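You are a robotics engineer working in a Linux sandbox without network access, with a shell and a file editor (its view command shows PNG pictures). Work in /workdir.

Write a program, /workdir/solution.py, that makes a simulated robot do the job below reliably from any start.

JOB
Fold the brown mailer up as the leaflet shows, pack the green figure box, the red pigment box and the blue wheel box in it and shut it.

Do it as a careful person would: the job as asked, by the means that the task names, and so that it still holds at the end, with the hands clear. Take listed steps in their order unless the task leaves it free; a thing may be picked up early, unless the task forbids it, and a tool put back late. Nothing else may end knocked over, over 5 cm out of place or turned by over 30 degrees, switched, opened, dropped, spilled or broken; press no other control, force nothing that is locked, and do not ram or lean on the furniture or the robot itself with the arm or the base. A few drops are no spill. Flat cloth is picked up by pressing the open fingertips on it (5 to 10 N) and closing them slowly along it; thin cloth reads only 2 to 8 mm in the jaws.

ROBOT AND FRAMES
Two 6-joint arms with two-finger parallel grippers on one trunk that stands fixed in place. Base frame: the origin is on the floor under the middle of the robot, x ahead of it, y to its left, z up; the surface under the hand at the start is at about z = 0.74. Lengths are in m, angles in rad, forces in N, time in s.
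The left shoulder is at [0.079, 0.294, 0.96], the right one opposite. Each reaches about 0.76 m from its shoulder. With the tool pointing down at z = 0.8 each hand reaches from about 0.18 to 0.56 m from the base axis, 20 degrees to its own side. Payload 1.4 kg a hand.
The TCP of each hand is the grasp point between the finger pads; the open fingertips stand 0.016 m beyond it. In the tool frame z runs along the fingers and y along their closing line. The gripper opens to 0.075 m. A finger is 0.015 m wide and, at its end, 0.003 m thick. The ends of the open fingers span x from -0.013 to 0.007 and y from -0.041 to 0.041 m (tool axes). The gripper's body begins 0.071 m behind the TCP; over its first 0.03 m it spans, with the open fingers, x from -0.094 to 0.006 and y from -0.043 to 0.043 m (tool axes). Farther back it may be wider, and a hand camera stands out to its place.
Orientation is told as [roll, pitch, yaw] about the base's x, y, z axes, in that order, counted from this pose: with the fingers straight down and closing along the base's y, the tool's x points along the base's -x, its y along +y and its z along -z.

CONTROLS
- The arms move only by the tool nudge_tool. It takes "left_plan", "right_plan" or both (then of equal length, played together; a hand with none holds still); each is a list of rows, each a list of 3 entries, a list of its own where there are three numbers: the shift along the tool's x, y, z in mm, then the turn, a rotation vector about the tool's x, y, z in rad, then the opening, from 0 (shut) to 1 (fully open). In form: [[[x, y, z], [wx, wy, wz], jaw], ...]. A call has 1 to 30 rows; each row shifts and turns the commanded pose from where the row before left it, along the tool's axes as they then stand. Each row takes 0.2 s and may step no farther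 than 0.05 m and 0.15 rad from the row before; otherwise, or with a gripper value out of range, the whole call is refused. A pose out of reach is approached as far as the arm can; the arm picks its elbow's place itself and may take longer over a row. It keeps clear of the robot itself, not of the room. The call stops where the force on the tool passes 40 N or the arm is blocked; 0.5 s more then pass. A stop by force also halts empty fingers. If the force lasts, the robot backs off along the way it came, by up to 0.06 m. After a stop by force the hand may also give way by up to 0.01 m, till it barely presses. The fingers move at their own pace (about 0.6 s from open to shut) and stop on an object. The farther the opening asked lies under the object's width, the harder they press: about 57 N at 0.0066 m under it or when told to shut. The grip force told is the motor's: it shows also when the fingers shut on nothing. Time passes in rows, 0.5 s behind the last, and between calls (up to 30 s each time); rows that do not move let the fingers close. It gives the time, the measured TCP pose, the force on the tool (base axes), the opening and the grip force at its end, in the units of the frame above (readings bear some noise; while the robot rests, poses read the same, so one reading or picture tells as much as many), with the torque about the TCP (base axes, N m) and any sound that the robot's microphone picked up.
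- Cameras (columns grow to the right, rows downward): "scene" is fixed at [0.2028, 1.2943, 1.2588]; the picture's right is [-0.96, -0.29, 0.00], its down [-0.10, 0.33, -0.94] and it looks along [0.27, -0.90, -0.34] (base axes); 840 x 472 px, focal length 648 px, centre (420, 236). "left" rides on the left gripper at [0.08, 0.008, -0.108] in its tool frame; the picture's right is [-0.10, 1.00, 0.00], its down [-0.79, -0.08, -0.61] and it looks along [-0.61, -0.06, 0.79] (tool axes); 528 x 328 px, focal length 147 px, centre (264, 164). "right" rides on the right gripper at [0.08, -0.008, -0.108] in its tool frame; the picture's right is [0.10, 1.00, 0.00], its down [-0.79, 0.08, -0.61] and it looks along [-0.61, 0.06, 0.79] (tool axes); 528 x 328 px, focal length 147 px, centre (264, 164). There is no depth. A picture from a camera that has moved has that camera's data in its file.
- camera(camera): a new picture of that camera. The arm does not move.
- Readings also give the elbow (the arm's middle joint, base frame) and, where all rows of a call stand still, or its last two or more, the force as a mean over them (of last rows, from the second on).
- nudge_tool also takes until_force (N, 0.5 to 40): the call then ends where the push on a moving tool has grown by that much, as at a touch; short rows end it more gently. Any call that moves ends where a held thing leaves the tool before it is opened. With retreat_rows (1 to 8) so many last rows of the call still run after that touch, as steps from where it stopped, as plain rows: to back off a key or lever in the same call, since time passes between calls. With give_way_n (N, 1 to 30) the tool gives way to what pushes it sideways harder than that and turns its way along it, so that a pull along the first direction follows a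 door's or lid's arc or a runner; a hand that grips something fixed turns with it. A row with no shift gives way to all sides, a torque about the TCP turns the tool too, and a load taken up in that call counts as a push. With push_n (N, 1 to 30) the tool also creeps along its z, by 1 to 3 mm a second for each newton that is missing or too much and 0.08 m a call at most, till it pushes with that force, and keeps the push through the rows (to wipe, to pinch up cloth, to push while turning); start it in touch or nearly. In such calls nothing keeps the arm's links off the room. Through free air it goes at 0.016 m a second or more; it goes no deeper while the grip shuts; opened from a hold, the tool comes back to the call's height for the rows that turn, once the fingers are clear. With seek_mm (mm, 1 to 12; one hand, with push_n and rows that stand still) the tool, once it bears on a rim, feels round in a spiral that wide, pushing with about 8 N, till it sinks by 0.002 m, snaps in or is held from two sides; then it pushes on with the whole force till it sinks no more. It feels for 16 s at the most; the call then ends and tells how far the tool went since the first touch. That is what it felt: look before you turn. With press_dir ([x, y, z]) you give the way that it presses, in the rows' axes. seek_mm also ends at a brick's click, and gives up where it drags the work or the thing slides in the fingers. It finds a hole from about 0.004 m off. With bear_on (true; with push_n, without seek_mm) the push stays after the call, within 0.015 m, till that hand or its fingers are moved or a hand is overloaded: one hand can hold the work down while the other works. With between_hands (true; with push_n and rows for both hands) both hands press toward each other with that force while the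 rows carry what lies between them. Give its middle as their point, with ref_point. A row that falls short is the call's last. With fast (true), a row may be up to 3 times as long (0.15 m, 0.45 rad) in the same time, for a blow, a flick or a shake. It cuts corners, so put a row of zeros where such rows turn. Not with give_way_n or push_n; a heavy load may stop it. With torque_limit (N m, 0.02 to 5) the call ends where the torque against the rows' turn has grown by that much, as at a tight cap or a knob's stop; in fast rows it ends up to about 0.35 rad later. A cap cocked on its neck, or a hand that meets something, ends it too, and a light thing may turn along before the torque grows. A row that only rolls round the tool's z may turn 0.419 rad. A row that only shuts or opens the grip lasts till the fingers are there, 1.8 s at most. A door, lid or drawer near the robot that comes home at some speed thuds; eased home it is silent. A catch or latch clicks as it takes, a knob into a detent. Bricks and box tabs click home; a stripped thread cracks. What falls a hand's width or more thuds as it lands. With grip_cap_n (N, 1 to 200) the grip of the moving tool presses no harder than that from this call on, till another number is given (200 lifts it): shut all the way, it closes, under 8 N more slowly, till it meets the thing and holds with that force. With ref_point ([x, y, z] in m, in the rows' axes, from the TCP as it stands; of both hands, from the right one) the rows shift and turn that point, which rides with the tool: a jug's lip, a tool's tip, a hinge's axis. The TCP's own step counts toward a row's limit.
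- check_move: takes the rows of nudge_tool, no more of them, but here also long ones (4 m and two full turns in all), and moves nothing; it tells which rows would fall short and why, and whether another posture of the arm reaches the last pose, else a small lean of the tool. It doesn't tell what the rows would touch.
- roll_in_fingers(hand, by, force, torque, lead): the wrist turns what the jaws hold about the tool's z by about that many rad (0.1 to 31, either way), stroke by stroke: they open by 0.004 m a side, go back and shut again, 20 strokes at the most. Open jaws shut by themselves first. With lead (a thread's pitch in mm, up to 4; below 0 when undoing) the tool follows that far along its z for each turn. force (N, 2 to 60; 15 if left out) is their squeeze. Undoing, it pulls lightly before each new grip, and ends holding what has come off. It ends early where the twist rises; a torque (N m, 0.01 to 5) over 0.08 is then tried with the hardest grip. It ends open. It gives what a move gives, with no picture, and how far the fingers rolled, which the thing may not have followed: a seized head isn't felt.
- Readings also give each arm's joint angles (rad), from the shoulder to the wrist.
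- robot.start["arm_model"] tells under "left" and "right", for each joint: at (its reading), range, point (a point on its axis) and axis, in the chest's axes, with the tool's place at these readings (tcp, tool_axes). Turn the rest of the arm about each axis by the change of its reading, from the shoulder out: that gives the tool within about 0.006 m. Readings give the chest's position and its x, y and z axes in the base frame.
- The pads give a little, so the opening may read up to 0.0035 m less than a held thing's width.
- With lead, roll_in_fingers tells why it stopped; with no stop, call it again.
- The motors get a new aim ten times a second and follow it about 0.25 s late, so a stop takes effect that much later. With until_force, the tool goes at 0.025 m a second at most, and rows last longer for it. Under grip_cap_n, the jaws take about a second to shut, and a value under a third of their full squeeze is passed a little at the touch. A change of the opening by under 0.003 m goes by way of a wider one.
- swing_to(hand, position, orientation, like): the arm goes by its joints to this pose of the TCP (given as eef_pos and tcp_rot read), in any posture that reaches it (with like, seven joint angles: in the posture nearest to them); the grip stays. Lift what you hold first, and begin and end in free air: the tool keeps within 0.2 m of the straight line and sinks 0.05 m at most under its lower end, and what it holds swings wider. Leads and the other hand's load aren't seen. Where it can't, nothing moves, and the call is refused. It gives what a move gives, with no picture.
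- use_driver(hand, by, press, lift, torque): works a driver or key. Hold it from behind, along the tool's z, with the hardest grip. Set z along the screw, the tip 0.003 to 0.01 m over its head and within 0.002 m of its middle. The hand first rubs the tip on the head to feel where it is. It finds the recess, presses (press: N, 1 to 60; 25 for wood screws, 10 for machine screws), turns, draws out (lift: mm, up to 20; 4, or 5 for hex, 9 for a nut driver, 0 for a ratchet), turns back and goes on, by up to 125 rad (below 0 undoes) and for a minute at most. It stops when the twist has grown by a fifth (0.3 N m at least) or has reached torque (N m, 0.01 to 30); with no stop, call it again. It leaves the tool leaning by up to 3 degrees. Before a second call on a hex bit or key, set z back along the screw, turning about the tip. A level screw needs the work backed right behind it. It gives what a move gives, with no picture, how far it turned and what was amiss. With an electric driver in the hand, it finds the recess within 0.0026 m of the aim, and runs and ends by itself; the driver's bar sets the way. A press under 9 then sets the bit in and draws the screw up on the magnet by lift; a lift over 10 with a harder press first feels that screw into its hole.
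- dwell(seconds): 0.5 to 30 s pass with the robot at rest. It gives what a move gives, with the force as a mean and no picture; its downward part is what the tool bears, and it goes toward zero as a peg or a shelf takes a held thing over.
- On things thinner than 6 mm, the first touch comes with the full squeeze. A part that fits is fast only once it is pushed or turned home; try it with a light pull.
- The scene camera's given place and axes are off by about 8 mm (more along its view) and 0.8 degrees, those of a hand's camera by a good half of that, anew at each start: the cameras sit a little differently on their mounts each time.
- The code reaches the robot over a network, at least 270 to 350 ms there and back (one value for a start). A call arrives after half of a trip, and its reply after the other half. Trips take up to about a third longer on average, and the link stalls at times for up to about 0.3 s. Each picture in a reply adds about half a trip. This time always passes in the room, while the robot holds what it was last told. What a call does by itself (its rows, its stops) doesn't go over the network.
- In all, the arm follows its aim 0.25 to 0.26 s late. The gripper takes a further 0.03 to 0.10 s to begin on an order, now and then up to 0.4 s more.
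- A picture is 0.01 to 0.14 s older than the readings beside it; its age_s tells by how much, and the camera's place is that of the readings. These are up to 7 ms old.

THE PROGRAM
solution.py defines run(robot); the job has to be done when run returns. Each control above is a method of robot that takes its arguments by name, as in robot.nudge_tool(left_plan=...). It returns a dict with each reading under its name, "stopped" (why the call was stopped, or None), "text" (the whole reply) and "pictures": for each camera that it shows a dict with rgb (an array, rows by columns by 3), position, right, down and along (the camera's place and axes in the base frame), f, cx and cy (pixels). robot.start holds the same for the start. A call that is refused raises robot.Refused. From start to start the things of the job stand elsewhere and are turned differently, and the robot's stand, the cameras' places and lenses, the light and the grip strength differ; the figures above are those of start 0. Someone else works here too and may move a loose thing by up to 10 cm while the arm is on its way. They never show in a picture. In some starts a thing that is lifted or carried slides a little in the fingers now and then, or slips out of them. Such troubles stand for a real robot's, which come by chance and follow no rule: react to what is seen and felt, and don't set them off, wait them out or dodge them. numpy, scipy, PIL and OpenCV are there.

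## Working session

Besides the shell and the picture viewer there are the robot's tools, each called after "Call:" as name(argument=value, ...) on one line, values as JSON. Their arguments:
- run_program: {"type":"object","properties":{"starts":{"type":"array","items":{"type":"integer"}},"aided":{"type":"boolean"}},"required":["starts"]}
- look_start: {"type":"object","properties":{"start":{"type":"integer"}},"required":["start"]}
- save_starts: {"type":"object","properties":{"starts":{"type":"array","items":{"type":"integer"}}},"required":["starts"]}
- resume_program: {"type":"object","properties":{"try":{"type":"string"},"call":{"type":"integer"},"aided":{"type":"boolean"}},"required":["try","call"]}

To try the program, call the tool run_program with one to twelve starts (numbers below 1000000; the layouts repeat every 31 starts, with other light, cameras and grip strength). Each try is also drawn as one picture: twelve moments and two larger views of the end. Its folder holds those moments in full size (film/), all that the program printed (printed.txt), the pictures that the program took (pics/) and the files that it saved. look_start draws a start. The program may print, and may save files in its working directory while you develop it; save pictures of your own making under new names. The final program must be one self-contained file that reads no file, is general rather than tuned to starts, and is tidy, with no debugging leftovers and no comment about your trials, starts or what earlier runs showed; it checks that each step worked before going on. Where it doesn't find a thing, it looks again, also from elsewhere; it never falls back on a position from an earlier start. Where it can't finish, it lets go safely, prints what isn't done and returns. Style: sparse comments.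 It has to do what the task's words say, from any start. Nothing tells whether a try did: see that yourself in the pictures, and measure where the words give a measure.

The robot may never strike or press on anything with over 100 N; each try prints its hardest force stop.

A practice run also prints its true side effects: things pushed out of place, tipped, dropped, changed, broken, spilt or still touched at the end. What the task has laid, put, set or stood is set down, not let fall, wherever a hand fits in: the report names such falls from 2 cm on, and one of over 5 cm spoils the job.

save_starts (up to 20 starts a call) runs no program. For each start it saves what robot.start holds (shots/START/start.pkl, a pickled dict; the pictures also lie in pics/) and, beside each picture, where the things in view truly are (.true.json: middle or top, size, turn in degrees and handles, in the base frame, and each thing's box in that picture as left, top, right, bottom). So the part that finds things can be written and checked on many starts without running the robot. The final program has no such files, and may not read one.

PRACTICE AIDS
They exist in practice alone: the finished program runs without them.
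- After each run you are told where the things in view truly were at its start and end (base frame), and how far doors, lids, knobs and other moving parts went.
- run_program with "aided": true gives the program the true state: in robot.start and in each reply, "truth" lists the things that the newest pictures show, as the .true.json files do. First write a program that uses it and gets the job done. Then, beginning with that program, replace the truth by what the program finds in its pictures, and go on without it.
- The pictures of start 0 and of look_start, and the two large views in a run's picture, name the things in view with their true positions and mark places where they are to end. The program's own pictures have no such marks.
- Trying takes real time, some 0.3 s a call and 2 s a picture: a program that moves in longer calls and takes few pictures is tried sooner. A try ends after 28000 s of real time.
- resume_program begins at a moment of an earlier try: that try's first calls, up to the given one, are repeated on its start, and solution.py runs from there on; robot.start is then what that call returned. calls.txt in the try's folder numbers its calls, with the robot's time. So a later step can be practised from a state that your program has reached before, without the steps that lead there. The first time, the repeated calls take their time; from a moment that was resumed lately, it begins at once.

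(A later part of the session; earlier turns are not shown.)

```bash
cd /workdir && cat src/kin.py src/card.py src/body.py
```

```text
import re
from typing import NamedTuple

import cv2
import numpy as np
from scipy.linalg import block_diag
from scipy.spatial.distance import cdist
from scipy.spatial.transform import Rotation as Rot

HANDS = ("left", "right")
SIDE = {"left": 1.0, "right": -1.0}
DOWN = np.diag([-1.0, 1.0, -1.0])
TCP_OFFSET = np.array([0.044, 0.0, 0.1663])
JOINT_RANGE = np.array([[-2.583, 3.019], [-1.536, 2.059], [0.035, 3.054],
                        [-1.536, 1.536], [0.035, 3.107], [-2.059, 2.059]])


def vec(*a):
    return np.array(a, float)


def unit(v):
    return np.asarray(v, float) / np.linalg.norm(v)


def cos_sin(degrees):
    return np.cos(np.radians(degrees)), np.sin(np.radians(degrees))


def turn(vector):
    return cv2.Rodrigues(vector)[0]


def turn_between(a, b):
    return Rot.from_matrix(a.T @ b).as_rotvec()


def rot(axis, degrees):
    c, s = cos_sin(degrees)
    if axis == "x":
        return np.array([[1, 0, 0], [0, c, -s], [0, s, c]])
    if axis == "y":
        return np.array([[c, 0, s], [0, 1, 0], [-s, 0, c]])
    return np.array([[c, -s, 0], [s, c, 0], [0, 0, 1]])


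def inverse_kinematics(hand, p, R):
    """Joint angles for a TCP pose, and the smallest distance to a joint limit (below 0: out of reach)."""
    s = SIDE[hand]
    w = p - R @ TCP_OFFSET - vec(0.06, 0.3 * s, 0.96)
    yaw = np.arctan2(w[1], w[0])
    M = rot("z", -np.degrees(yaw)) @ R
    a = np.arctan2(M[0, 2], M[2, 2]) % (2 * np.pi)
    b = -np.arcsin(np.clip(M[1, 2], -1, 1))
    c = np.arctan2(M[1, 0], M[1, 1])
    r, z = np.hypot(w[0], w[1]) - 0.02 - 0.074 * np.sin(a), w[2] - 0.074 * np.cos(a)
    upper, fore = 0.264, 0.2523
    cos_bend = (r * r + z * z - upper ** 2 - fore ** 2) / (2 * upper * fore)
    bend = np.arccos(np.clip(cos_bend, -1, 1))
    q2 = np.arctan2(r, z) - np.arctan2(fore * np.sin(bend), upper + fore * np.cos(bend))
    q3 = bend + 0.2403
    q = vec(-s * yaw, q2, q3, a - q2 - q3, np.pi / 2 - s * b, -s * c)
    margin = min((q - JOINT_RANGE[:, 0]).min(), (JOINT_RANGE[:, 1] - q).min(), (1 - cos_bend) * 2)
    return q, margin


def forward_kinematics(hand, q):
    """TCP position and rotation, with a point on each joint's axis and the axes."""
    s = SIDE[hand]
    d = np.degrees(q)
    Z = rot("z", -s * d[0])
    points = [vec(0.06, 0.3 * s, 0.96)]
    points.append(points[0] + Z[:, 0] * 0.02)
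    for length, pitch in ((0.264, d[1]), (0.2523, d[1] + d[2] - np.degrees(0.2403)), (0.074, d[1:4].sum())):
        A = Z @ rot("y", pitch)
        points.append(points[-1] + A[:, 2] * length)
    R = A @ rot("x", s * (90 - d[4])) @ rot("z", -s * d[5])
    axes = [vec(0, 0, -s), Z[:, 1], Z[:, 1], Z[:, 1], -s * A[:, 0], -s * R[:, 2]]
    return points[-1] + R @ TCP_OFFSET, R, np.array(points + points[-1:]), np.array(axes)


def mirrored(points):
    return points + [(-u, v) for u, v in reversed(points)]


def blank_panels():
    """name: (parent, a point on the crease, direction away from it, outline); flat, in mm, u right, v to the lid."""
    panels = {
        "base": (None, (0, 0), (0, 1), mirrored([(103.2, -61.5), (103.2, 61.5)])),
        "front wall": ("base", (0, -61.5), (0, -1), mirrored([(99.8, -134.3), (99.8, -61.5)])),
        "back wall": ("base", (0, 61.5), (0, 1), mirrored([(99.8, 61.5), (99.8, 134.3)])),
        "lid": ("back wall", (0, 134.3), (0, 1), mirrored([(92.5, 134.3), (92.5, 254.1)])),
        "tuck flap": ("lid", (0, 254.1), (0, 1), mirrored([(87, 254.1), (87, 302), (82, 315), (69, 320.6)])),
    }
    ear = [(0, 3), (52, 3), (57, 7), (57, 54), (31, 67.5), (0, 70)]
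    wing = [(0, 2), (15, 5), (32, 15), (50, 34), (64, 53), (64, 89), (0, 113)]
    for side in HANDS:
        s = -SIDE[side]
        for name, parent, crease, outline in (
                ("front ear", "front wall", 99.8, [(a, -61.5 - b) for a, b in reversed(ear)]),
                ("back ear", "back wall", 99.8, [(a, 61.5 + b) for a, b in ear]),
                ("lid wing", "lid", 92.5, [(a, 134.3 + b) for a, b in wing]),
                ("outer wall", "base", 103.2, [(0, -62), (73, -62), (73, 62), (0, 62)]),
                ("wall top", side + " outer wall", 176.2, [(0, -58), (6.8, -58), (6.8, 58), (0, 58)]),
                ("inner wall", side + " wall top", 183.0, [(0, -58), (70.6, -55), (70.6, 55), (0, 58)])):
            points = [(s * (crease + a), b) for a, b in outline]
            panels[f"{side} {name}"] = (parent, (s * crease, 0), (s, 0), points[::int(s)])
    return panels


def half_planes(outline):
    corners = np.array(outline, float)
    edges = np.roll(corners, -1, 0) - corners
    normals = edges[:, ::-1] * (1, -1) / np.linalg.norm(edges, axis=1)[:, None]
    return normals, (normals * corners).sum(1)


def beyond(panel, flat):
    """How far flat points (mm) lie outside a panel's outline."""
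    normals, limits = BOUNDS[panel]
    return (flat @ normals.T - limits).max(-1)


TABLE = 0.74
PANELS = blank_panels()
BOUNDS = [half_planes(panel[3]) for panel in PANELS.values()]
CREASE_POINT = np.array([(*panel[1], 0) for panel in PANELS.values()]) / 1000
CREASE_AXIS = np.array([(dv, -du, 0) for _, _, (du, dv), _ in PANELS.values()], float)


class Mailer:
    """Where the mailer's base lies and how far each crease is folded (degrees)."""

    def __init__(self, origin, axes, angles=()):
        self.origin, self.axes, self.angles = origin, axes, dict(angles)

    @classmethod
    def at(cls, x, y, yaw, angles=()):
        return cls(vec(x, y, TABLE), rot("z", yaw), angles)

    @property
    def place(self):
        return vec(*self.origin[:2], np.degrees(np.arctan2(self.axes[1, 0], self.axes[0, 0])))

    def folded(self, angles):
        return Mailer(self.origin, self.axes, {**self.angles, **angles})

    def tilted(self, axis, degrees, about):
        axes = self.axes @ rot(axis, degrees)
        return Mailer(self.point(*about) - axes @ vec(*about) / 1000, axes, self.angles)

    def point(self, u, v, z):
        return self.origin + self.axes @ vec(u, v, z) / 1000

    def frames(self):
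        """Offsets and rotations that carry the flat blank's points onto the middle of each panel's card."""
        found = {"base": (self.point(0, 0, 1.5), self.axes)}
        for name, (parent, (u, v), (du, dv), _) in list(PANELS.items())[1:]:
            p, R = found[name] = found[parent]
            angle = self.angles.get(name, 0.0)
            if angle:
                turned = R @ (rot("x", dv * angle) if dv else rot("y", -du * angle))
                found[name] = p + (R - turned) @ vec(u, v, 0) / 1000, turned
        return tuple(np.array(part) for part in zip(*found.values()))

    def frame(self, panel):
        return tuple(part[list(PANELS).index(panel)] for part in self.frames())

    def on(self, panel, u, v, above=0.0):
        p, R = self.frame(panel)
        return p + R @ vec(u, v, above) / 1000


TIP, PALM_EDGE, CAMERA_MOUNT = vec(0, 0, 0.016), vec(0.006, 0, -0.082), vec(0.06, 0, -0.136)
NONE = np.zeros(3)
TRUNK_FRONT = 0.145


class Pose(NamedTuple):
    """Fingertip position, tool axes, opening, and the force and moment that the hand is to exert."""
    tip: np.ndarray
    R: np.ndarray
    jaw: float = 0.0
    force: np.ndarray = NONE
    moment: np.ndarray = NONE

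    @classmethod
    def of(cls, hand, q, jaw):
        p, R, _, _ = forward_kinematics(hand, q)
        return cls(p + R @ TIP, R, jaw)

    def joints(self, hand):
        return inverse_kinematics(hand, self.tip - self.R @ TIP, self.R)[0]

    def margin(self, hand):
        return inverse_kinematics(hand, self.tip - self.R @ TIP, self.R)[1]

    def but(self, **changes):
        return self._replace(**changes)

    def raised(self, mm):
        return Pose(self.tip + vec(0, 0, mm / 1000), self.R, self.jaw)

    def backed(self, mm):
        return Pose(self.tip - self.R[:, 2] * mm / 1000, self.R, self.jaw)

    def pressing(self, push, at=NONE):
        """Bears down with the point at (tool axes, from the tip)."""
        return self.but(force=vec(0, 0, -push), moment=np.cross(self.R @ at, (0, 0, -push)))

    def by_finger(self, side):
        """Puts the tip of the finger that lies toward this side where the point between the tips was."""
        return self.but(tip=self.tip - self.R[:, 1] * np.sign(self.R[:, 1] @ side) * 0.0375 * self.jaw)

    def toward(self, other, share):
        blend = Pose(*(a + (b - a) * share for a, b in zip(self, other)))
        return blend.but(R=self.R @ turn(turn_between(self.R, other.R) * share))


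def loft(*sections):
    """Points on the skin of a body given in mm by sections (z, x from, x to, y from, y to) in tool axes."""
    rings = []
    for a, b in zip(sections, sections[1:]):
        for z, x0, x1, y0, y1 in np.linspace(a, b, abs(b[0] - a[0]) // 10 + 2):
            xs, ys = (np.linspace(lo, hi, int((hi - lo) / 16) + 2) for lo, hi in ((x0, x1), (y0, y1)))
            rings += [(x, y, z) for x in xs for y in ys if x in (x0, x1) or y in (y0, y1)]
    return np.array(rings) / 1000


FINGER = [loft((0, -5, 6, 0, 2), (-25, -27, 6, 0, 7.5), (-54, -56, 6, 0, 19)),
          loft((-54, -56, 6, 0, 19), (-66, -92, 6, 0, 23), (-75, -92, 6, 0, 23))]
PALM = loft((-75, -94, 6, -43, 43), (-100, -94, 6, -43, 43))
CAMERA = [loft((-135, -15, 80, -10, 10), (-148, -15, 80, -10, 10)),
          loft((-114, 82, 92, -19, 19), (-133, 68, 106, -19, 19), (-155, 82, 100, -19, 19))]


def arm_parts(hand, pose):
    """The arm as convex parts: points and the radius round them. The camera's two parts come last."""
    _, _, joints, axes = forward_kinematics(hand, pose.joints(hand))
    fingers = [(part + (0, 0.0375 * pose.jaw, 0)) * (1, s, 1) for part in FINGER for s in (1, -1)]
    links = [(joints[4], joints[4] + pose.R[:, 2] * 0.06, 0.031), (joints[3], joints[4], 0.036),
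             (joints[4], joints[4] + SIDE[hand] * axes[4] * 0.065, 0.036), (joints[2], joints[3], 0.042)]
    return ([(np.linspace(a, b, 7), radius) for a, b, radius in links]
            + [(pose.tip + part @ pose.R.T, 0.0) for part in fingers + [PALM] + CAMERA])


def arm_points(hand, pose):
    parts = arm_parts(hand, pose)
    return np.vstack([points for points, _ in parts]), np.concatenate([[radius] * len(points) for points, radius in parts])


def clearances(hand, pose, mailer, other=None):
    """Distances in mm from the arm to table, trunk, every raised panel and the other arm."""
    points, radii = arm_points(hand, pose)
    found = {"table": (points[:, 2] - radii).min() - TABLE,
             "trunk": (np.maximum(points[:, 0] - TRUNK_FRONT, points[:, 2] - 0.92) - radii).min() + 0.01}
    for i, (name, p, R) in enumerate(zip(PANELS, *mailer.frames())):
        if abs(R[2, 2]) < 0.997 or p[2] > TABLE + 0.015:
            local = (points - p) @ R
            found[name] = (np.hypot(np.maximum(beyond(i, local[:, :2] * 1000), 0) / 1000, local[:, 2]) - radii).min()
    if other is not None:
        found["other arm"] = (cdist(points[::2], other[0][::2]) - radii[::2, None] - other[1][::2]).min() - 0.02
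    return {name: distance * 1000 for name, distance in found.items()}
```

```bash
cd /workdir && cat src/see.py src/rig.py
```

```text
BALL = np.array([unit((x, y, z)) for x in (-1, 0, 1) for y in (-1, 0, 1) for z in (-1, 0, 1) if x or y or z])


class View:
    """A picture with the camera's pose; R's columns are the picture's right, down and along."""

    def __init__(self, name, picture):
        self.name, self.rgb = name, picture["rgb"]
        self.given = vec(*picture["position"]), np.column_stack([picture[k] for k in ("right", "down", "along")])
        self.p, self.R = self.given
        self.q, self.sensitivity = None, np.eye(6)
        self.f, self.centre = picture["f"], vec(picture["cx"], picture["cy"]) - 0.5
        self.log = np.log(cv2.GaussianBlur(self.rgb.astype(np.float32), (0, 0), 0.6) + 6)
        self.hidden = np.zeros(self.rgb.shape[:2], np.uint8)

    def mount(self, q, flex):
        p, R, _, _ = forward_kinematics(self.name, q)
        self.q, self.given = q + flex, ((self.p - p) @ R, R.T @ self.R)

    def correct(self, errors, slack=np.zeros(6)):
        """Places the camera for these errors of its joints and its mount."""
        p, R = self.given[0] + errors[-6:-3], turn(errors[-3:]) @ self.given[1]
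        if self.q is not None:
            tcp, tool, joints, axes = forward_kinematics(self.name, self.q + errors[:6])
            p, R = tcp + tool @ p, tool @ R
            self.sensitivity = np.hstack([np.hstack([np.cross(axes, p - joints), axes]).T, block_diag(tool, tool)])
        self.p, self.R = p + slack[:3], turn(slack[3:]) @ R

    def gradient(self, points, directions):
        """How each point's pixel moves along its direction as the point moves."""
        local = (points - self.p) @ self.R
        deeper = -(directions * local[:, :2]).sum(1) / local[:, 2]
        return np.column_stack([directions, deeper]) * self.f / local[:, 2:] @ self.R.T

    def project(self, points):
        local = (points - self.p) @ self.R
        return self.centre + self.f * local[..., :2] / np.maximum(local[..., 2:], 1e-4)

    def sample(self, image, pixels, outside=0.0):
        if not len(pixels):
            return np.zeros(pixels.shape[:-1] + image.shape[2:])
        flat = np.clip(pixels, -9, 4000).astype(np.float32).reshape(len(pixels), -1, 2)
        values = cv2.remap(image, flat, None, cv2.INTER_LINEAR, borderValue=[outside] * 3)
        return values.reshape(pixels.shape[:-1] + image.shape[2:])

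    def hide_arm(self, hand, pose):
        own = hand == self.name
        for points, radius in arm_parts(hand, pose)[:-2 if own else None]:
            skin = (points[:, None] + BALL * (radius + (0.003 if own else 0.009))).reshape(-1, 3)
            skin = skin[(skin - self.p) @ self.R[:, 2] > 0.01]
            if len(skin):
                cv2.fillConvexPoly(self.hidden, cv2.convexHull(self.project(skin).astype(np.int32)), 1)

    def balance(self):
        """Takes out the colour cast: the table is the least red of the large bright areas under the hands."""
        grid = np.stack(np.meshgrid(np.arange(0.2, 0.8, 0.01), np.arange(-0.45, 0.55, 0.01), [TABLE]), -1).reshape(-1, 3)
        pixels = self.project(grid)
        colours = self.sample(cv2.blur(self.log, (5, 5)), pixels)[self.sample(self.hidden, pixels, 1) == 0]
        if len(colours) < 50:
            colours = self.log[::8, ::8].reshape(-1, 3)
        colours = colours[colours[:, 1] > np.percentile(colours[:, 1], 90) - 0.8]
        warmth = colours[:, 0] - colours[:, 2]
        self.log = self.log - np.median(colours[warmth < np.percentile(warmth, 10) + 0.12], axis=0).astype(np.float32)


def cardness(colour):
    """1 for the card's brown, 0 for table, wall, robot and boxes; takes balanced log colours."""
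    red, yellow = colour[..., 0] - colour[..., 1], colour[..., 1] - colour[..., 2]
    return np.clip(np.minimum.reduce([(red - 0.08) / 0.07, (0.52 - red) / 0.1, (yellow - 0.08) / 0.08,
                                      (colour[..., 0] + 1.9) / 0.3]), 0, 1)


def outline_samples():
    """Points along every panel's edges: panel number, flat point, outward normal, panel across a crease or -1."""
    rows = []
    for i, (_, _, _, outline) in enumerate(PANELS.values()):
        corners = np.array(outline, float)
        for a, b in zip(corners, np.roll(corners, -1, 0)):
            count = int(np.linalg.norm(b - a) / 7)
            normal = unit([b[1] - a[1], a[0] - b[0]])
            for k in range(count):
                point = a + (b - a) * (k + 0.5) / count
                notch, tab = point[1] < -130 and abs(point[0]) < 16, abs(point[0]) > 253 and 16 < abs(point[1]) < 48
                if not notch and not tab:
                    across = [j for j in range(len(PANELS)) if beyond(j, point + normal * 0.3) < 0]
                    rows.append((i, *point, *normal, across[0] if across else -1))
    rows = np.array(rows)
    pad = ((0, 0), (0, 1))
    return rows[:, 0].astype(int), np.pad(rows[:, 1:3], pad) / 1000, np.pad(rows[:, 3:5], pad), rows[:, 5].astype(int)


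EDGE_PANEL, EDGE_POINT, EDGE_NORMAL, EDGE_ACROSS = outline_samples()


def first_hit(frames, eye, points):
    """For rays from the eye through the points: the share of the way at which each meets card, and which panel."""
    nearest, which = np.full(len(points), np.inf), np.full(len(points), -1)
    for i, (p, R) in enumerate(zip(*frames)):
        start, ray = (eye - p) @ R, (points - eye) @ R
        share = (np.sign(start[2]) * 0.0015 - start[2]) / (ray[:, 2] + 1e-12)
        hit = (share > 0) & (share < nearest) & (beyond(i, (start[:2] + ray[:, :2] * share[:, None]) * 1000) < 0.3)
        nearest[hit], which[hit] = share[hit], i
    return nearest, which


def carry(frames, panels, flat):
    return frames[0][panels] + np.einsum("nij,nj->ni", frames[1][panels], flat)


def visible_edges(view, frames):
    """Edge samples that the view should show: panel, flat point, pixel, outward normal, whether no card lies behind."""
    normals = frames[1][EDGE_PANEL, :, 2]
    sight = view.p - carry(frames, EDGE_PANEL, EDGE_POINT)
    facing = (sight * normals).sum(1) / np.linalg.norm(sight, axis=1)
    flat = EDGE_POINT + np.outer(np.sign(facing), (0, 0, 0.0015))
    points = carry(frames, EDGE_PANEL, flat)
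    pixels = view.project(points)
    along = view.project(carry(frames, EDGE_PANEL, flat + np.cross(EDGE_NORMAL, (0, 0, 0.001)))) - pixels
    inward = view.project(carry(frames, EDGE_PANEL, flat - EDGE_NORMAL * 0.001)) - pixels
    out = along[:, ::-1] * (1, -1) / (np.linalg.norm(along, axis=1)[:, None] + 1e-9)
    out *= -np.sign((out * inward).sum(1))[:, None]
    bent = (EDGE_ACROSS < 0) | ((normals * frames[1][EDGE_ACROSS, :, 2]).sum(1) < 0.8)
    keep = bent & (np.abs(facing) > 0.15) & (first_hit(frames, view.p, points)[0] > 0.985)
    for shift in (-4, 4):
        keep &= view.sample(view.hidden, pixels + out * shift, 1) == 0
    rays = np.column_stack([(pixels + out * 3 - view.centre)[keep] / view.f, np.ones(keep.sum())]) @ view.R.T
    alone = first_hit(frames, view.p, view.p + rays)[1] < 0
    return EDGE_PANEL[keep], flat[keep], pixels[keep], out[keep], alone


def edge_profiles(view, pixels, out, alone, reach):
    """How much each place within reach pixels across a predicted edge looks like the end of a card face."""
    steps = np.arange(-reach - 3, reach + 3.1, 0.5)
    line = pixels[:, None] + out[:, None] * steps[:, None]
    colour = np.mean([view.sample(view.log, line + (out[:, ::-1] * (k, -k))[:, None]) for k in (-1.5, 0, 1.5)], axis=0)
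    card = cardness(colour)
    change = np.exp(colour[:, 8:-4] / 2) - np.exp(colour[:, 4:-8] / 2)
    strength = np.linalg.norm(change, axis=2) + 3 * np.linalg.norm(change - change.mean(2, keepdims=True), axis=2)
    inside, outside = (card[:, :-12] + card[:, 2:-10]) / 2, (card[:, 12:] + card[:, 10:-2]) / 2
    free = view.sample(view.hidden, line, 1) == 0
    score = strength / (strength + 0.15) * inside * (1 - 0.8 * outside * alone[:, None])
    return steps[6:-6], score * free[:, 12:] * free[:, :-12]


def match_edges(view, frames, reach):
    """Pairs model edge samples with edges in the picture: panel, flat point, pixel, normal, weight."""
    panels, flat, pixels, out, alone = visible_edges(view, frames)
    if reach > 8:
        panels, flat, pixels, out, alone = (a[alone] for a in (panels, flat, pixels, out, alone))
    if not len(panels):
        return panels, flat, pixels, out, np.zeros(0)
    steps, score = edge_profiles(view, pixels, out, alone, reach)
    best = np.argmax(score * np.exp(-0.25 * (steps / reach) ** 2), axis=1)
    weight = score[np.arange(len(best)), best]
    return panels, flat, pixels + out * steps[best, None], out, weight * (weight > 0.25) * np.where(alone, 1, 0.5)


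def agreement(views, mailer):
    """How well the pictures bear out the edges that this state of the mailer would show."""
    frames, total = mailer.frames(), 0.0
    for view in views:
        _, _, pixels, out, alone = visible_edges(view, frames)
        if len(pixels):
            total += (edge_profiles(view, pixels, out, alone, 2)[1].max(1) - np.where(alone, 0.4, 0.25)).sum()
    return total


def find_blank(views):
    """The flat blank's rough place, by matching its outline with the card seen on the table."""
    cell, corner, half = 0.006, vec(-0.25, -0.6), 60
    grid = np.stack(np.meshgrid(np.arange(230), np.arange(250)), -1) * cell + corner
    seen = np.zeros(grid.shape[:2], np.float32)
    for view in views:
        pixels = view.project(np.dstack([grid, np.full(seen.shape, TABLE)]))
        seen += (2 * cardness(view.sample(view.log, pixels)) - 1) * (view.sample(view.hidden, pixels, 1) == 0)
    found = []
    for yaw in range(-180, 180, 3):
        shape = np.zeros((2 * half + 1,) * 2, np.float32)
        for *_, outline in PANELS.values():
            cv2.fillConvexPoly(shape, np.int32(np.round(outline @ rot("z", yaw)[:2, :2].T / 1000 / cell + half)), 1)
        pattern = 2.5 * shape - 1.5 * cv2.dilate(shape, np.ones((11, 11)))
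        _, score, _, at = cv2.minMaxLoc(cv2.matchTemplate(np.clip(seen, -1, 1), pattern, cv2.TM_CCORR))
        found.append((score, *(corner + (vec(*at) + half) * cell), yaw))
    return Mailer.at(*max(found)[1:])


BOXES = {"green figure box": (100, 55), "red pigment box": (90, 50), "blue wheel box": (80, 46)}
BOX_HEIGHT = 16


def box_colour(name, colour):
    r, g, b = np.moveaxis(colour, -1, 0)
    tests = {"green": (g - r > 0.14) & (g - b > 0.09), "red": r - g > 0.22 + 1.7 * np.abs(g - b),
             "blue": (b - r > 0.25) & (b - g > 0.15)}
    return tests[name.split()[0]] & (colour.max(-1) > -1.5)


def footprint(place, size, margin=0.0):
    corners = vec((1, 1), (-1, 1), (-1, -1), (1, -1)) * (vec(*size) / 2 + margin) / 1000
    return place[:2] + corners @ rot("z", place[2])[:2, :2].T


def find_box(view, name, floor=TABLE):
    """A box's place (x, y, yaw) if the view shows the whole of it lying at that height, else None."""
    size, cell, corner = vec(*BOXES[name]), 0.0015, vec(0.12, -0.52)
    grid = np.stack(np.meshgrid(np.arange(500), np.arange(600)), -1) * cell + corner
    pixels = view.project(np.dstack([grid, np.full(grid.shape[:2], floor + BOX_HEIGHT / 1000)]))
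    coloured = view.sample(np.float32(box_colour(name, view.log) & (view.hidden == 0)), pixels) > 0.5
    coloured = cv2.morphologyEx(np.uint8(coloured), cv2.MORPH_CLOSE, cv2.getStructuringElement(cv2.MORPH_ELLIPSE, (15, 15)))
    found = []
    for contour in cv2.findContours(coloured, cv2.RETR_EXTERNAL, cv2.CHAIN_APPROX_SIMPLE)[0]:
        if cv2.contourArea(contour) * (cell * 1000) ** 2 > 0.4 * size.prod():
            top = cv2.convexHull(contour)[:, 0] * cell + corner
            bottom = view.p[:2] + (top - view.p[:2]) * (view.p[2] - floor) / (view.p[2] - floor - BOX_HEIGHT / 1000)
            area, both = cv2.intersectConvexConvex(np.float32(top * 1000), np.float32(bottom * 1000))
            if area > 0:
                centre, sides, yaw = cv2.minAreaRect(both)
                misfit = np.abs(sorted(sides, reverse=True) - size + 3).max()
                found.append((misfit, centre[0] / 1000, centre[1] / 1000, yaw - 90 * (sides[0] < sides[1])))
    return vec(*min(found)[1:]) if found and min(found)[0] < 17 else None


STIFFNESS = vec(80, 80, 80, 13, 13, 13)
PLAY = vec(0.003, 0.012, 0.007, 0.006, 0.006, 0.0045)
FLEX = vec(0, 0.0007, 0.0018, 0.006, 0, 0)
OTHER = {"left": "right", "right": "left"}
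REST = {hand: Pose(vec(0.36, 0.04 + 0.26 * SIDE[hand], 0.98), rot("z", -35 * SIDE[hand]) @ DOWN) for hand in HANDS}


class Trouble(Exception):
    """A step did not go as planned."""


def weight_torques(hand, q):
    p, R, joints, axes = forward_kinematics(hand, q)
    masses = [(1.3, (joints[1] + joints[2]) / 2, 2), (1.0, (joints[2] + joints[3]) / 2, 3),
              (0.45, joints[4] + SIDE[hand] * axes[4] * 0.05, 4), (0.4, joints[4], 5),
              (0.6, joints[4] + R[:, 2] * 0.075, 6), (0.08, p + R @ vec(0.06, 0, -0.11), 6)]
    return sum(-9.8 * mass * np.cross(axes, at - joints)[:, 2] * (np.arange(6) < count) for mass, at, count in masses)


class Arm:
    """One arm's aim, its last command and the offsets of its joints."""

    def __init__(self, hand):
        self.hand, self.offsets, self.play, self.torques = hand, np.zeros(6), np.zeros(6), np.zeros(6)
        self.q = self.gap = self.felt = self.aim = self.command = self.anchored = None

    def read(self, reply):
        R = Rot.from_euler("xyz", reply[self.hand + "_tcp_rot"]).as_matrix() @ DOWN
        self.q = inverse_kinematics(self.hand, vec(*reply[self.hand + "_eef_pos"]), R)[0]
        self.gap, self.felt = reply[self.hand + "_finger_gap"], vec(*reply[self.hand + "_wrist_force"])

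    def skew(self, q):
        """True joint angles less the readings."""
        return self.offsets + FLEX * (weight_torques(self.hand, q) - self.torques)

    @property
    def pose(self):
        return Pose.of(self.hand, self.q + self.skew(self.q), min(self.gap / 0.075, 1.0))

    def recalibrate(self, offsets):
        self.aim = Pose.of(self.hand, self.aim.joints(self.hand) + offsets - self.offsets, self.aim.jaw)
        self.offsets = offsets

    def relax(self):
        self.torques, self.play = np.zeros(6), np.zeros(6)
        self.aim = self.pose.but(jaw=self.aim.jaw) if self.aim else self.pose
        self.command, self.anchored = forward_kinematics(self.hand, self.q)[:2], False

    def row_to(self, pose):
        """The row that takes the soft joints to this pose and lets them exert its load."""
        q = pose.joints(self.hand)
        _, _, joints, axes = forward_kinematics(self.hand, q)
        self.torques = np.cross(axes, pose.tip - joints) @ pose.force + axes @ pose.moment
        self.play = np.clip(self.play + 2 * (q - self.aim.joints(self.hand)), -PLAY, PLAY)
        (p, R), self.aim = self.command, pose
        self.command = forward_kinematics(self.hand, q - self.skew(q) + self.play + self.torques / STIFFNESS)[:2]
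        return [((self.command[0] - p) @ R * 1000).tolist(), turn_between(R, self.command[1]).tolist(), float(np.clip(pose.jaw, 0, 1))]


def rows_between(a, b, step):
    load = np.linalg.norm(b.force - a.force) / 60 + np.linalg.norm(b.moment - a.moment) / 13
    return int(max(np.linalg.norm(b.tip - a.tip) * 1000 / step, (np.linalg.norm(turn_between(a.R, b.R)) + 2 * load) / 0.115)) + 1


class Rig:
    """Both arms, moved in true coordinates."""

    def __init__(self, robot):
        self.robot, self.arms, self.clicks = robot, {hand: Arm(hand) for hand in HANDS}, 0
        self.read(robot.start)
        for arm in self.arms.values():
            arm.relax()

    def read(self, reply):
        self.clicks += str(reply.get("heard")).count("click")
        for arm in self.arms.values():
            arm.read(reply)

    def anchor(self, hand):
        """Gives the present command as an absolute one, since rows are only relative. Needs free air."""
        p, R = self.arms[hand].command
        self.read(self.robot.swing_to(hand=hand, position=p.tolist(), orientation=Rot.from_matrix(R @ DOWN).as_euler("xyz").tolist()))
        self.arms[hand].anchored = True

    def move(self, goals, step=30, **options):
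        """Takes each named hand through its poses, in step with the other, by at most step mm a row."""
        goals = {hand: poses if isinstance(poses, list) else [poses] for hand, poses in goals.items()}
        paths = {hand: [self.arms[hand].aim] for hand in goals}
        for i in range(max(map(len, goals.values()))):
            legs = {hand: (paths[hand][-1], poses[min(i, len(poses) - 1)]) for hand, poses in goals.items()}
            count = max(rows_between(a, b, step) for a, b in legs.values())
            for hand, (a, b) in legs.items():
                paths[hand] += [a.toward(b, (k + 1) / count) for k in range(count)]
        for hand, path in paths.items():
            if min(pose.margin(hand) for pose in path[1:]) < min(0.03, path[0].margin(hand) - 0.01):
                raise Trouble(f"a pose is out of the {hand} arm's reach")
        for i in range(1, max(map(len, paths.values())), 30):
            plans = {hand + "_plan": [self.arms[hand].row_to(pose) for pose in path[i:i + 30]] for hand, path in paths.items()}
            reply = self.robot.nudge_tool(**plans, **options)
            self.read(reply)
            if reply["stopped"] or "out of reach" in reply["text"]:
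                aims = {hand: arm.aim for hand, arm in self.arms.items()}
                for arm in self.arms.values():
                    arm.relax()
                # Card that gives way between the jaws stops a call too; the callers check their holds themselves.
                loose = re.search(r"row (\d+).*left the tool", str(reply["stopped"]))
                if not loose:
                    raise Trouble(reply["stopped"] or "an arm fell short")
                return self.move({**aims, **{hand: path[i + int(loose[1]):] or path[-1:] for hand, path in paths.items()}}, step)

    def travel(self, hand, goal, mailer):
        """Goes to the goal by the roomiest of a few ways round the mailer and the other arm."""
        start, other = self.arms[hand].aim.raised(0), arm_points(OTHER[hand], self.arms[OTHER[hand]].aim)

        def room(pose):
            found = clearances(hand, pose, mailer, other)
            return min(found["table"] - 18, 4 * (found["trunk"] - 24), *found.values()) if pose.margin(hand) > 0.04 else -1000

        def by_joints(stops):
            path = []
            for a, b in zip(stops, stops[1:]):
                qa, qb = a.joints(hand), b.joints(hand)
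                shares = np.linspace(0, 1, int(max(rows_between(a, b, 24), np.abs(qb - qa).max() / 0.1) * 1.1) + 2)[1:]
                path += [Pose.of(hand, qa + (qb - qa) * k, a.jaw + (b.jaw - a.jaw) * k) for k in shares]
            return path

        needed, best = min(20, room(start) - 2, room(goal) - 2), (-np.inf, [goal])
        for stops in ([], [start.backed(40), goal.backed(40)], [start.raised(50), goal.raised(50)],
                      [start.raised(110), goal.raised(110)], [start.backed(90), goal.backed(90)],
                      [start.backed(70), REST[hand], goal.backed(70)], [start.raised(90), REST[hand], goal.raised(90)]):
            if best[0] < needed and all(pose.margin(hand) > 0.04 for pose in stops + [goal]):
                path = by_joints([start] + stops + [goal])
                best = max(best, (min(map(room, path)), path), key=lambda way: way[0])
        self.move({hand: best[1]}, step=42)
        if not self.arms[hand].anchored:
            self.anchor(hand)
```

```bash
cd /workdir && cat src/track.py src/prep.py
```

```text
ARM_SPREAD = np.repeat([0.012, 0.03, 0.004, 0.007], 3)
CAMERA_SLOTS = {"left": slice(0, 12), "right": slice(12, 24), "scene": slice(24, 30)}
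MAILER_SLOTS, CREASE_SLOTS = slice(30, 36), slice(36, 36 + len(PANELS))
VIEW_SLACK = np.repeat([0.001, 0.003], 3)


def moved_by(crease):
    return [crease] + [name for child, panel in PANELS.items() if panel[0] == crease for name in moved_by(child)]


MOVED = np.array([[name in moved_by(crease) and crease != "base" for crease in PANELS] for name in PANELS])


class Cell(Rig):
    """The arms, the cameras' errors and the mailer, estimated together from the card's edges in the pictures."""

    def __init__(self, robot):
        super().__init__(robot)
        self.mailer, self.errors, self.support = None, np.zeros(30), 0.0
        self.covariance = np.diag(np.r_[ARM_SPREAD, ARM_SPREAD, [0.01] * 3, [0.015] * 3, [1] * 6] ** 2)

    def picture(self, name):
        view = View(name, self.robot.camera(camera=name)["pictures"][name])
        if name in HANDS:
            arm = self.arms[name]
            view.mount(arm.q, arm.skew(arm.q) - arm.offsets)
        view.correct(self.errors[CAMERA_SLOTS[name]])
        for hand, arm in self.arms.items():
            view.hide_arm(hand, arm.pose)
        view.balance()
        return view

    def expect(self, mailer, mm=5, degrees=3, tilt=0.01):
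        """Takes this as the mailer's state, give or take so much."""
        self.mailer = mailer
        self.covariance[MAILER_SLOTS], self.covariance[:, MAILER_SLOTS] = 0, 0
        spread = np.r_[vec(mm, mm, tilt * 2) / 1000, np.radians([tilt, tilt, degrees])]
        self.covariance[MAILER_SLOTS, MAILER_SLOTS] = np.diag(spread ** 2)

    def fit(self, views, reaches, give=0.01, learn=False):
        """Refines the mailer's pose and its creases (by about give degrees), and with learn the cameras' errors too."""
        start = self.mailer
        spread = np.r_[[np.radians(give)] * len(PANELS), np.tile(VIEW_SLACK, len(views))]
        prior = block_diag(np.linalg.inv(self.covariance), np.diag(spread ** -2))
        slack = [slice(CREASE_SLOTS.stop + 6 * i, CREASE_SLOTS.stop + 6 * i + 6) for i in range(len(views))]
        x, frames = np.zeros(len(prior)), start.frames()
        for view in views:
            view.correct(self.errors[CAMERA_SLOTS[view.name]])
        for reach in reaches:
            matches = [match_edges(view, frames, reach) for view in views]
            for _ in range(3):
                normal, slope, good = prior.copy(), prior @ x, []
                pivots = carry(frames, np.arange(len(PANELS)), CREASE_POINT)
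                hinges = np.einsum("nij,nj->ni", frames[1], CREASE_AXIS)
                for view, own, (panels, flat, pixels, out, weight) in zip(views, slack, matches):
                    points = carry(frames, panels, flat)
                    miss, pull = ((view.project(points) - pixels) * out).sum(1), view.gradient(points, out)
                    J = np.zeros((len(points), len(x)))
                    J[:, own] = -np.hstack([pull, np.cross(points - view.p, pull)])
                    J[:, CAMERA_SLOTS[view.name]] = J[:, own] @ view.sensitivity
                    J[:, MAILER_SLOTS] = np.hstack([pull, np.cross(points - self.mailer.origin, pull)])
                    J[:, CREASE_SLOTS] = (np.cross(points, pull) @ hinges.T + pull @ np.cross(pivots, hinges).T) * MOVED[panels]
                    good += list((weight > 0) & (np.abs(miss) < 1.5))
                    weight = weight / (1 + (4 * miss / reach) ** 2) * (3 / reach) ** 2
                    normal += J.T @ (J * weight[:, None])
                    slope += J.T @ (weight * miss)
                x = x - np.linalg.solve(normal, slope)
                angles = {name: start.angles.get(name, 0) + np.degrees(d) for name, d in zip(PANELS, x[CREASE_SLOTS])}
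                self.mailer = Mailer(start.origin + x[30:33], turn(x[33:36]) @ start.axes, angles)
                frames = self.mailer.frames()
                for view, own in zip(views, slack):
                    view.correct((self.errors + x[:30])[CAMERA_SLOTS[view.name]], x[own])
        self.support = sum(good) / (len(good) + 10)
        if learn and self.support > 0.6:
            self.errors, self.covariance = self.errors + x[:30], np.linalg.inv(normal)[:36, :36]
            for hand, arm in self.arms.items():
                arm.recalibrate(self.errors[CAMERA_SLOTS[hand]][:6])
        elif learn:
            self.mailer = start
        return self.support

    def scan(self, views, crease, low, high):
        options = [self.mailer.folded({crease: angle}) for angle in np.arange(low, high + 1, 3)]
        self.mailer = max(options, key=lambda mailer: agreement(views, mailer))

    def observe(self, cameras, creases=(), mm=5, degrees=3, tilt=0.01, options=()):
        """Measures the mailer anew, from the best of the options; creases gives the ranges of those that may have moved far."""
        views, fits = [self.picture(name) for name in cameras], []
        for option in options or [self.mailer]:
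            self.expect(option, mm, degrees, tilt)
            self.fit(views, (20, 12, 8, 5) if mm > 8 else (8, 5), give=3)
            fits.append(self.mailer)
        self.mailer = max(fits, key=lambda mailer: agreement(views, mailer))
        for crease in creases:
            self.scan(views, crease, *creases[crease])
        self.fit(views, (5, 3, 3), give=5)
        return self.mailer


WORK_PLACE = vec(0.378, 0.03, -127)
WORK_EDGE, PARKING_LINE = -0.262, -0.325


def within_reach(hand, pose, least=0):
    """The pose, leaning away from the shoulder as far as the reach demands."""
    axis = unit(np.cross(pose.tip - vec(0.06, 0.3 * SIDE[hand], 0), (0, 0, 1)))
    for lean in range(least, 57, 2):
        leant = pose.but(R=turn(axis * np.radians(lean)) @ pose.R)
        if leant.margin(hand) > 0.12:
            break
    return leant


def leaning(hand, point, heading=0.0, least=0):
    return within_reach(hand, Pose(point, rot("z", heading) @ DOWN), least)


def rest(cell, hands=HANDS):
    for hand in hands:
        cell.travel(hand, REST[hand], cell.mailer)


def locate_blank(cell, cameras=("scene", "left", "right")):
    views = [cell.picture(name) for name in cameras]
    cell.expect(find_blank(views), 20, 5)
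    if cell.fit(views, (30, 20, 12, 8, 5, 3, 3), learn=True) < 0.6:
        raise Trouble("the flat mailer was not found")


def calibrate(cell, count, seed):
    """Learns the arms' errors by looking at the flat blank from many postures."""
    random = np.random.default_rng(seed)
    for hand in HANDS:
        side, other, seen = SIDE[hand], arm_points(OTHER[hand], REST[OTHER[hand]]), 0
        while seen < count:
            x, y, z, lean, tilt, heading = random.uniform((0.3, 0.0, 0.8, -35, -10, -75), (0.55, 0.18, 0.92, 55, 45, 50))
            pose = Pose(vec(x, 0.6 * cell.mailer.origin[1] + side * y, z),
                        rot("x", -side * lean) @ rot("y", -tilt) @ rot("z", side * heading) @ DOWN, 0.5)
            if pose.margin(hand) > 0.2 and min(clearances(hand, pose, cell.mailer, other).values()) > 45:
                cell.travel(hand, pose, cell.mailer)
                if cell.fit([cell.picture(hand)], (20, 12, 8, 5, 3, 3), learn=True) < 0.6:
                    locate_blank(cell)
                seen += 1
        rest(cell, [hand])


def survey(cell):
    for hand in HANDS:
        cell.anchor(hand)
    cell.move(REST)
    locate_blank(cell)
    calibrate(cell, 6, 1)


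def locate_boxes(cell, names):
    places = {}
    for x, y in ((0.5, -0.16), (0.34, -0.16), (0.6, -0.05), (0.6, -0.28), (0.45, 0.05), (0.3, -0.3)):
        cell.travel("right", leaning("right", vec(x, y, 0.93), least=24).but(jaw=1.0), cell.mailer)
        for camera in ("right", "scene"):
            view = cell.picture(camera)
            found = {name: find_box(view, name) for name in names if name not in places}
            places.update({name: place for name, place in found.items() if place is not None})
            if len(places) == len(names):
                return places
    raise Trouble("not found: " + ", ".join(name for name in names if name not in places))


def box_grip(place, tilt, jaw=1.0, floor=TABLE):
    return Pose(vec(*place[:2], floor + 0.005), rot("z", place[2]) @ rot("y", -tilt) @ DOWN, jaw)


def choose_grip(cell, place, tilts):
    """The heading and tilt at which the right hand can take a box across its width, or None."""
    options = []
    for heading in (place[2], place[2] + 180):
        for tilt in tilts:
            pose = box_grip(vec(*place[:2], heading), tilt)
            margin = min(pose.raised(mm).margin("right") for mm in (0, 70))
            if margin > 0.07 and clearances("right", pose, cell.mailer)["trunk"] > 20:
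                overhang = max(0, -0.4 - arm_points("right", pose)[0][:, 1].min())
                options.append((abs(tilt) + 2000 * overhang - 40 * min(margin, 0.3), heading, tilt))
    return min(options)[1:] if options else None


def pull_box(cell, place):
    """Draws a box nearer with a fingertip pressed on it."""
    way = vec(0.4, -0.22, 0) - vec(*place[:2], 0)
    way *= min(1, 0.14 / np.linalg.norm(way))
    heading = np.degrees(np.arctan2(place[1] + 0.3, place[0] - 0.06)) - 90
    start, end = (leaning("right", vec(*place[:2], TABLE + 0.019) + shift, heading) for shift in (0, way))
    press = vec(0, 0, -5)
    cell.travel("right", start.raised(35), cell.mailer)
    cell.move({"right": [start, start.but(force=press), end.but(force=press + 3 * unit(way)), end, end.raised(50)]}, step=10)


def pick_box(cell, name, place, tilts):
    """Lifts a box with one of these tilts of the hand, and returns the tilt."""
    width = BOXES[name][1]
    for _ in range(8):
        grip = choose_grip(cell, place, tilts)
        if grip is None:
            pull_box(cell, place)
            place = locate_boxes(cell, [name])[name]
            continue
        heading, tilt = grip
        cell.travel("right", box_grip(vec(*place[:2], heading), tilt).raised(65), cell.mailer)
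        near = find_box(cell.picture("right"), name)
        if near is None:
            place = locate_boxes(cell, [name])[name]
            continue
        near[2] = heading + (near[2] - heading + 90) % 180 - 90
        pose = box_grip(near, tilt)
        if np.linalg.norm((near - place)[:2]) > 0.02 or abs(near[2] - heading) > 15 or pose.margin("right") < 0.04:
            place = near
            continue
        shut = pose.but(jaw=(width - 9) / 75)
        cell.move({"right": [pose.raised(25), pose, pose, shut, shut, shut, shut.raised(50)]}, step=12)
        if holds_box(cell, name):
            return tilt
        cell.move({"right": [shut, pose, pose, pose.raised(60)]}, step=12)
        place = locate_boxes(cell, [name])[name]
    raise Trouble(f"the {name} could not be picked up")


def holds_box(cell, name):
    return -5 < cell.arms["right"].gap * 1000 - BOXES[name][1] < 4


def parking_place(name, places, nearest):
    """A free place for a box beside the work area."""
    def gap(place):
        own = np.float32(footprint(place, vec(*BOXES[name]) + (0, 30)) * 1000)
        rims = [np.linspace(a, b, 8) for other in places if other != name
                for corners in [footprint(places[other], vec(*BOXES[other]) + (0, 30)) * 1000] for a in corners for b in corners]
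        return min(-cv2.pointPolygonTest(own, tuple(point), True) for point in np.vstack(rims))

    options = [vec(x, PARKING_LINE, 0) for x in np.arange(nearest + BOXES[name][0] / 2000, 0.67, 0.01)]
    return max(options, key=lambda place: min(gap(place), 10) - 10 * place[0])


def clear_boxes(cell):
    """Moves the boxes out of the area that the folding needs."""
    for _ in range(7):
        places = locate_boxes(cell, BOXES)
        outlines = {name: footprint(places[name], BOXES[name]) for name in BOXES}
        waiting = [name for name in BOXES if outlines[name][:, 1].max() > WORK_EDGE]
        if not waiting:
            return
        name = min(waiting, key=lambda name: np.linalg.norm(places[name][:2] - (0.35, -0.35)))
        nearest = np.clip(min(outline[:, 0].min() for outline in outlines.values()), 0.26, 0.31)
        goal = parking_place(name, places, nearest)
        tilts = [tilt for tilt in range(-20, 41, 10) if min(box_grip(goal, tilt).raised(mm).margin("right") for mm in (0, 60)) > 0.07]
        tilt = pick_box(cell, name, places[name], tilts)
        down, free = box_grip(goal, tilt, cell.arms["right"].aim.jaw), box_grip(goal, tilt)
        cell.travel("right", down.raised(50), cell.mailer)
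        cell.move({"right": [down, down, free, free, free.raised(60)] if holds_box(cell, name) else free.raised(60)}, step=12)


def drag_paths(cell, goal):
    """For two fingertips pressed on the blank: their poses while it slides to the goal, or None."""
    stages = [Mailer.at(*place) for place in np.linspace(cell.mailer.place, goal, 5)]
    swing = np.linspace(-0.5, 0.5, 5) * (goal[2] - cell.mailer.place[2])
    spots = [(u, v) for u in (-70, 0, 70) for v in range(-100, 281, 48)] + [(u, v) for u in (-220, -140, 140, 220) for v in (-30, 30)]
    options = {hand: [] for hand in HANDS}
    for hand in HANDS:
        for spot in spots:
            points = np.array([stage.point(*spot, 4) for stage in stages])
            if points[:, 0].min() > 0.335 and np.linalg.norm(points[:, :2] - (0.06, 0.3 * SIDE[hand]), axis=1).max() < 0.585:
                options[hand].append(points)
    middle = np.array([stage.point(0, 60, 4) for stage in stages])
    pairs = [(np.linalg.norm((a + b) / 2 - middle, axis=1).max() - 2 * min((a - b)[:, 1].min(), 0.22), i, j)
             for i, a in enumerate(options["left"]) for j, b in enumerate(options["right"]) if (a - b)[:, 1].min() > 0.13]
    for _, *chosen in sorted(pairs)[:5]:
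        paths = {hand: [leaning(hand, point, heading, 15) for point, heading in zip(options[hand][i], swing)]
                 for hand, i in zip(HANDS, chosen)}
        if all(clearances("left", a, cell.mailer, arm_points("right", b))["other arm"] > 15 for a, b in zip(*paths.values())):
            return paths
    return None


def drag(cell, paths, push=7):
    press = vec(0, 0, -push)
    for hand in HANDS:
        cell.travel(hand, paths[hand][0].raised(30), cell.mailer)
    cell.move({hand: [path[0], path[0].but(force=press)]
               + [b.but(force=press + 0.6 * push * unit(b.tip - a.tip + 1e-9)) for a, b in zip(path, path[1:])]
               for hand, path in paths.items()}, step=10)
    for _ in range(3):
        lags = {hand: (paths[hand][-1].tip - arm.pose.tip) * (1, 1, 0) for hand, arm in cell.arms.items()}
        if max(map(np.linalg.norm, lags.values())) > 0.004:
            cell.move({hand: arm.aim.but(tip=arm.aim.tip + np.clip(lags[hand], -0.012, 0.012)) for hand, arm in cell.arms.items()}, step=5)
    cell.move({hand: [arm.pose.but(force=press, jaw=0.0), path[-1].raised(10), path[-1].raised(70)]
               for (hand, path), arm in zip(paths.items(), cell.arms.values())}, step=15)


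def place_blank(cell):
    """Slides and turns the flat blank to the work place; wide turns are made further left, away from the boxes."""
    for _ in range(12):
        rest(cell)
        locate_blank(cell)
        place = cell.mailer.place
        way = WORK_PLACE - place
        way[2] = (way[2] + 200) % 360 - 200
        if np.linalg.norm(way[:2]) < 0.012 and abs(way[2]) < 3.5:
            return
        if abs(way[2]) > 50:
            way[2] = np.sign(way[2]) * 45
            way[:2] = vec(0.44, 0.09) - Mailer.at(*place[:2], place[2] + way[2]).point(0, 70, 0)[:2]
        paths = next(filter(None, (drag_paths(cell, place + way * share) for share in (1, 0.7, 0.45, 0.25))), None)
        if paths is None:
            raise Trouble("the mailer is out of reach")
        drag(cell, paths)
    raise Trouble("the mailer would not slide into place")
```

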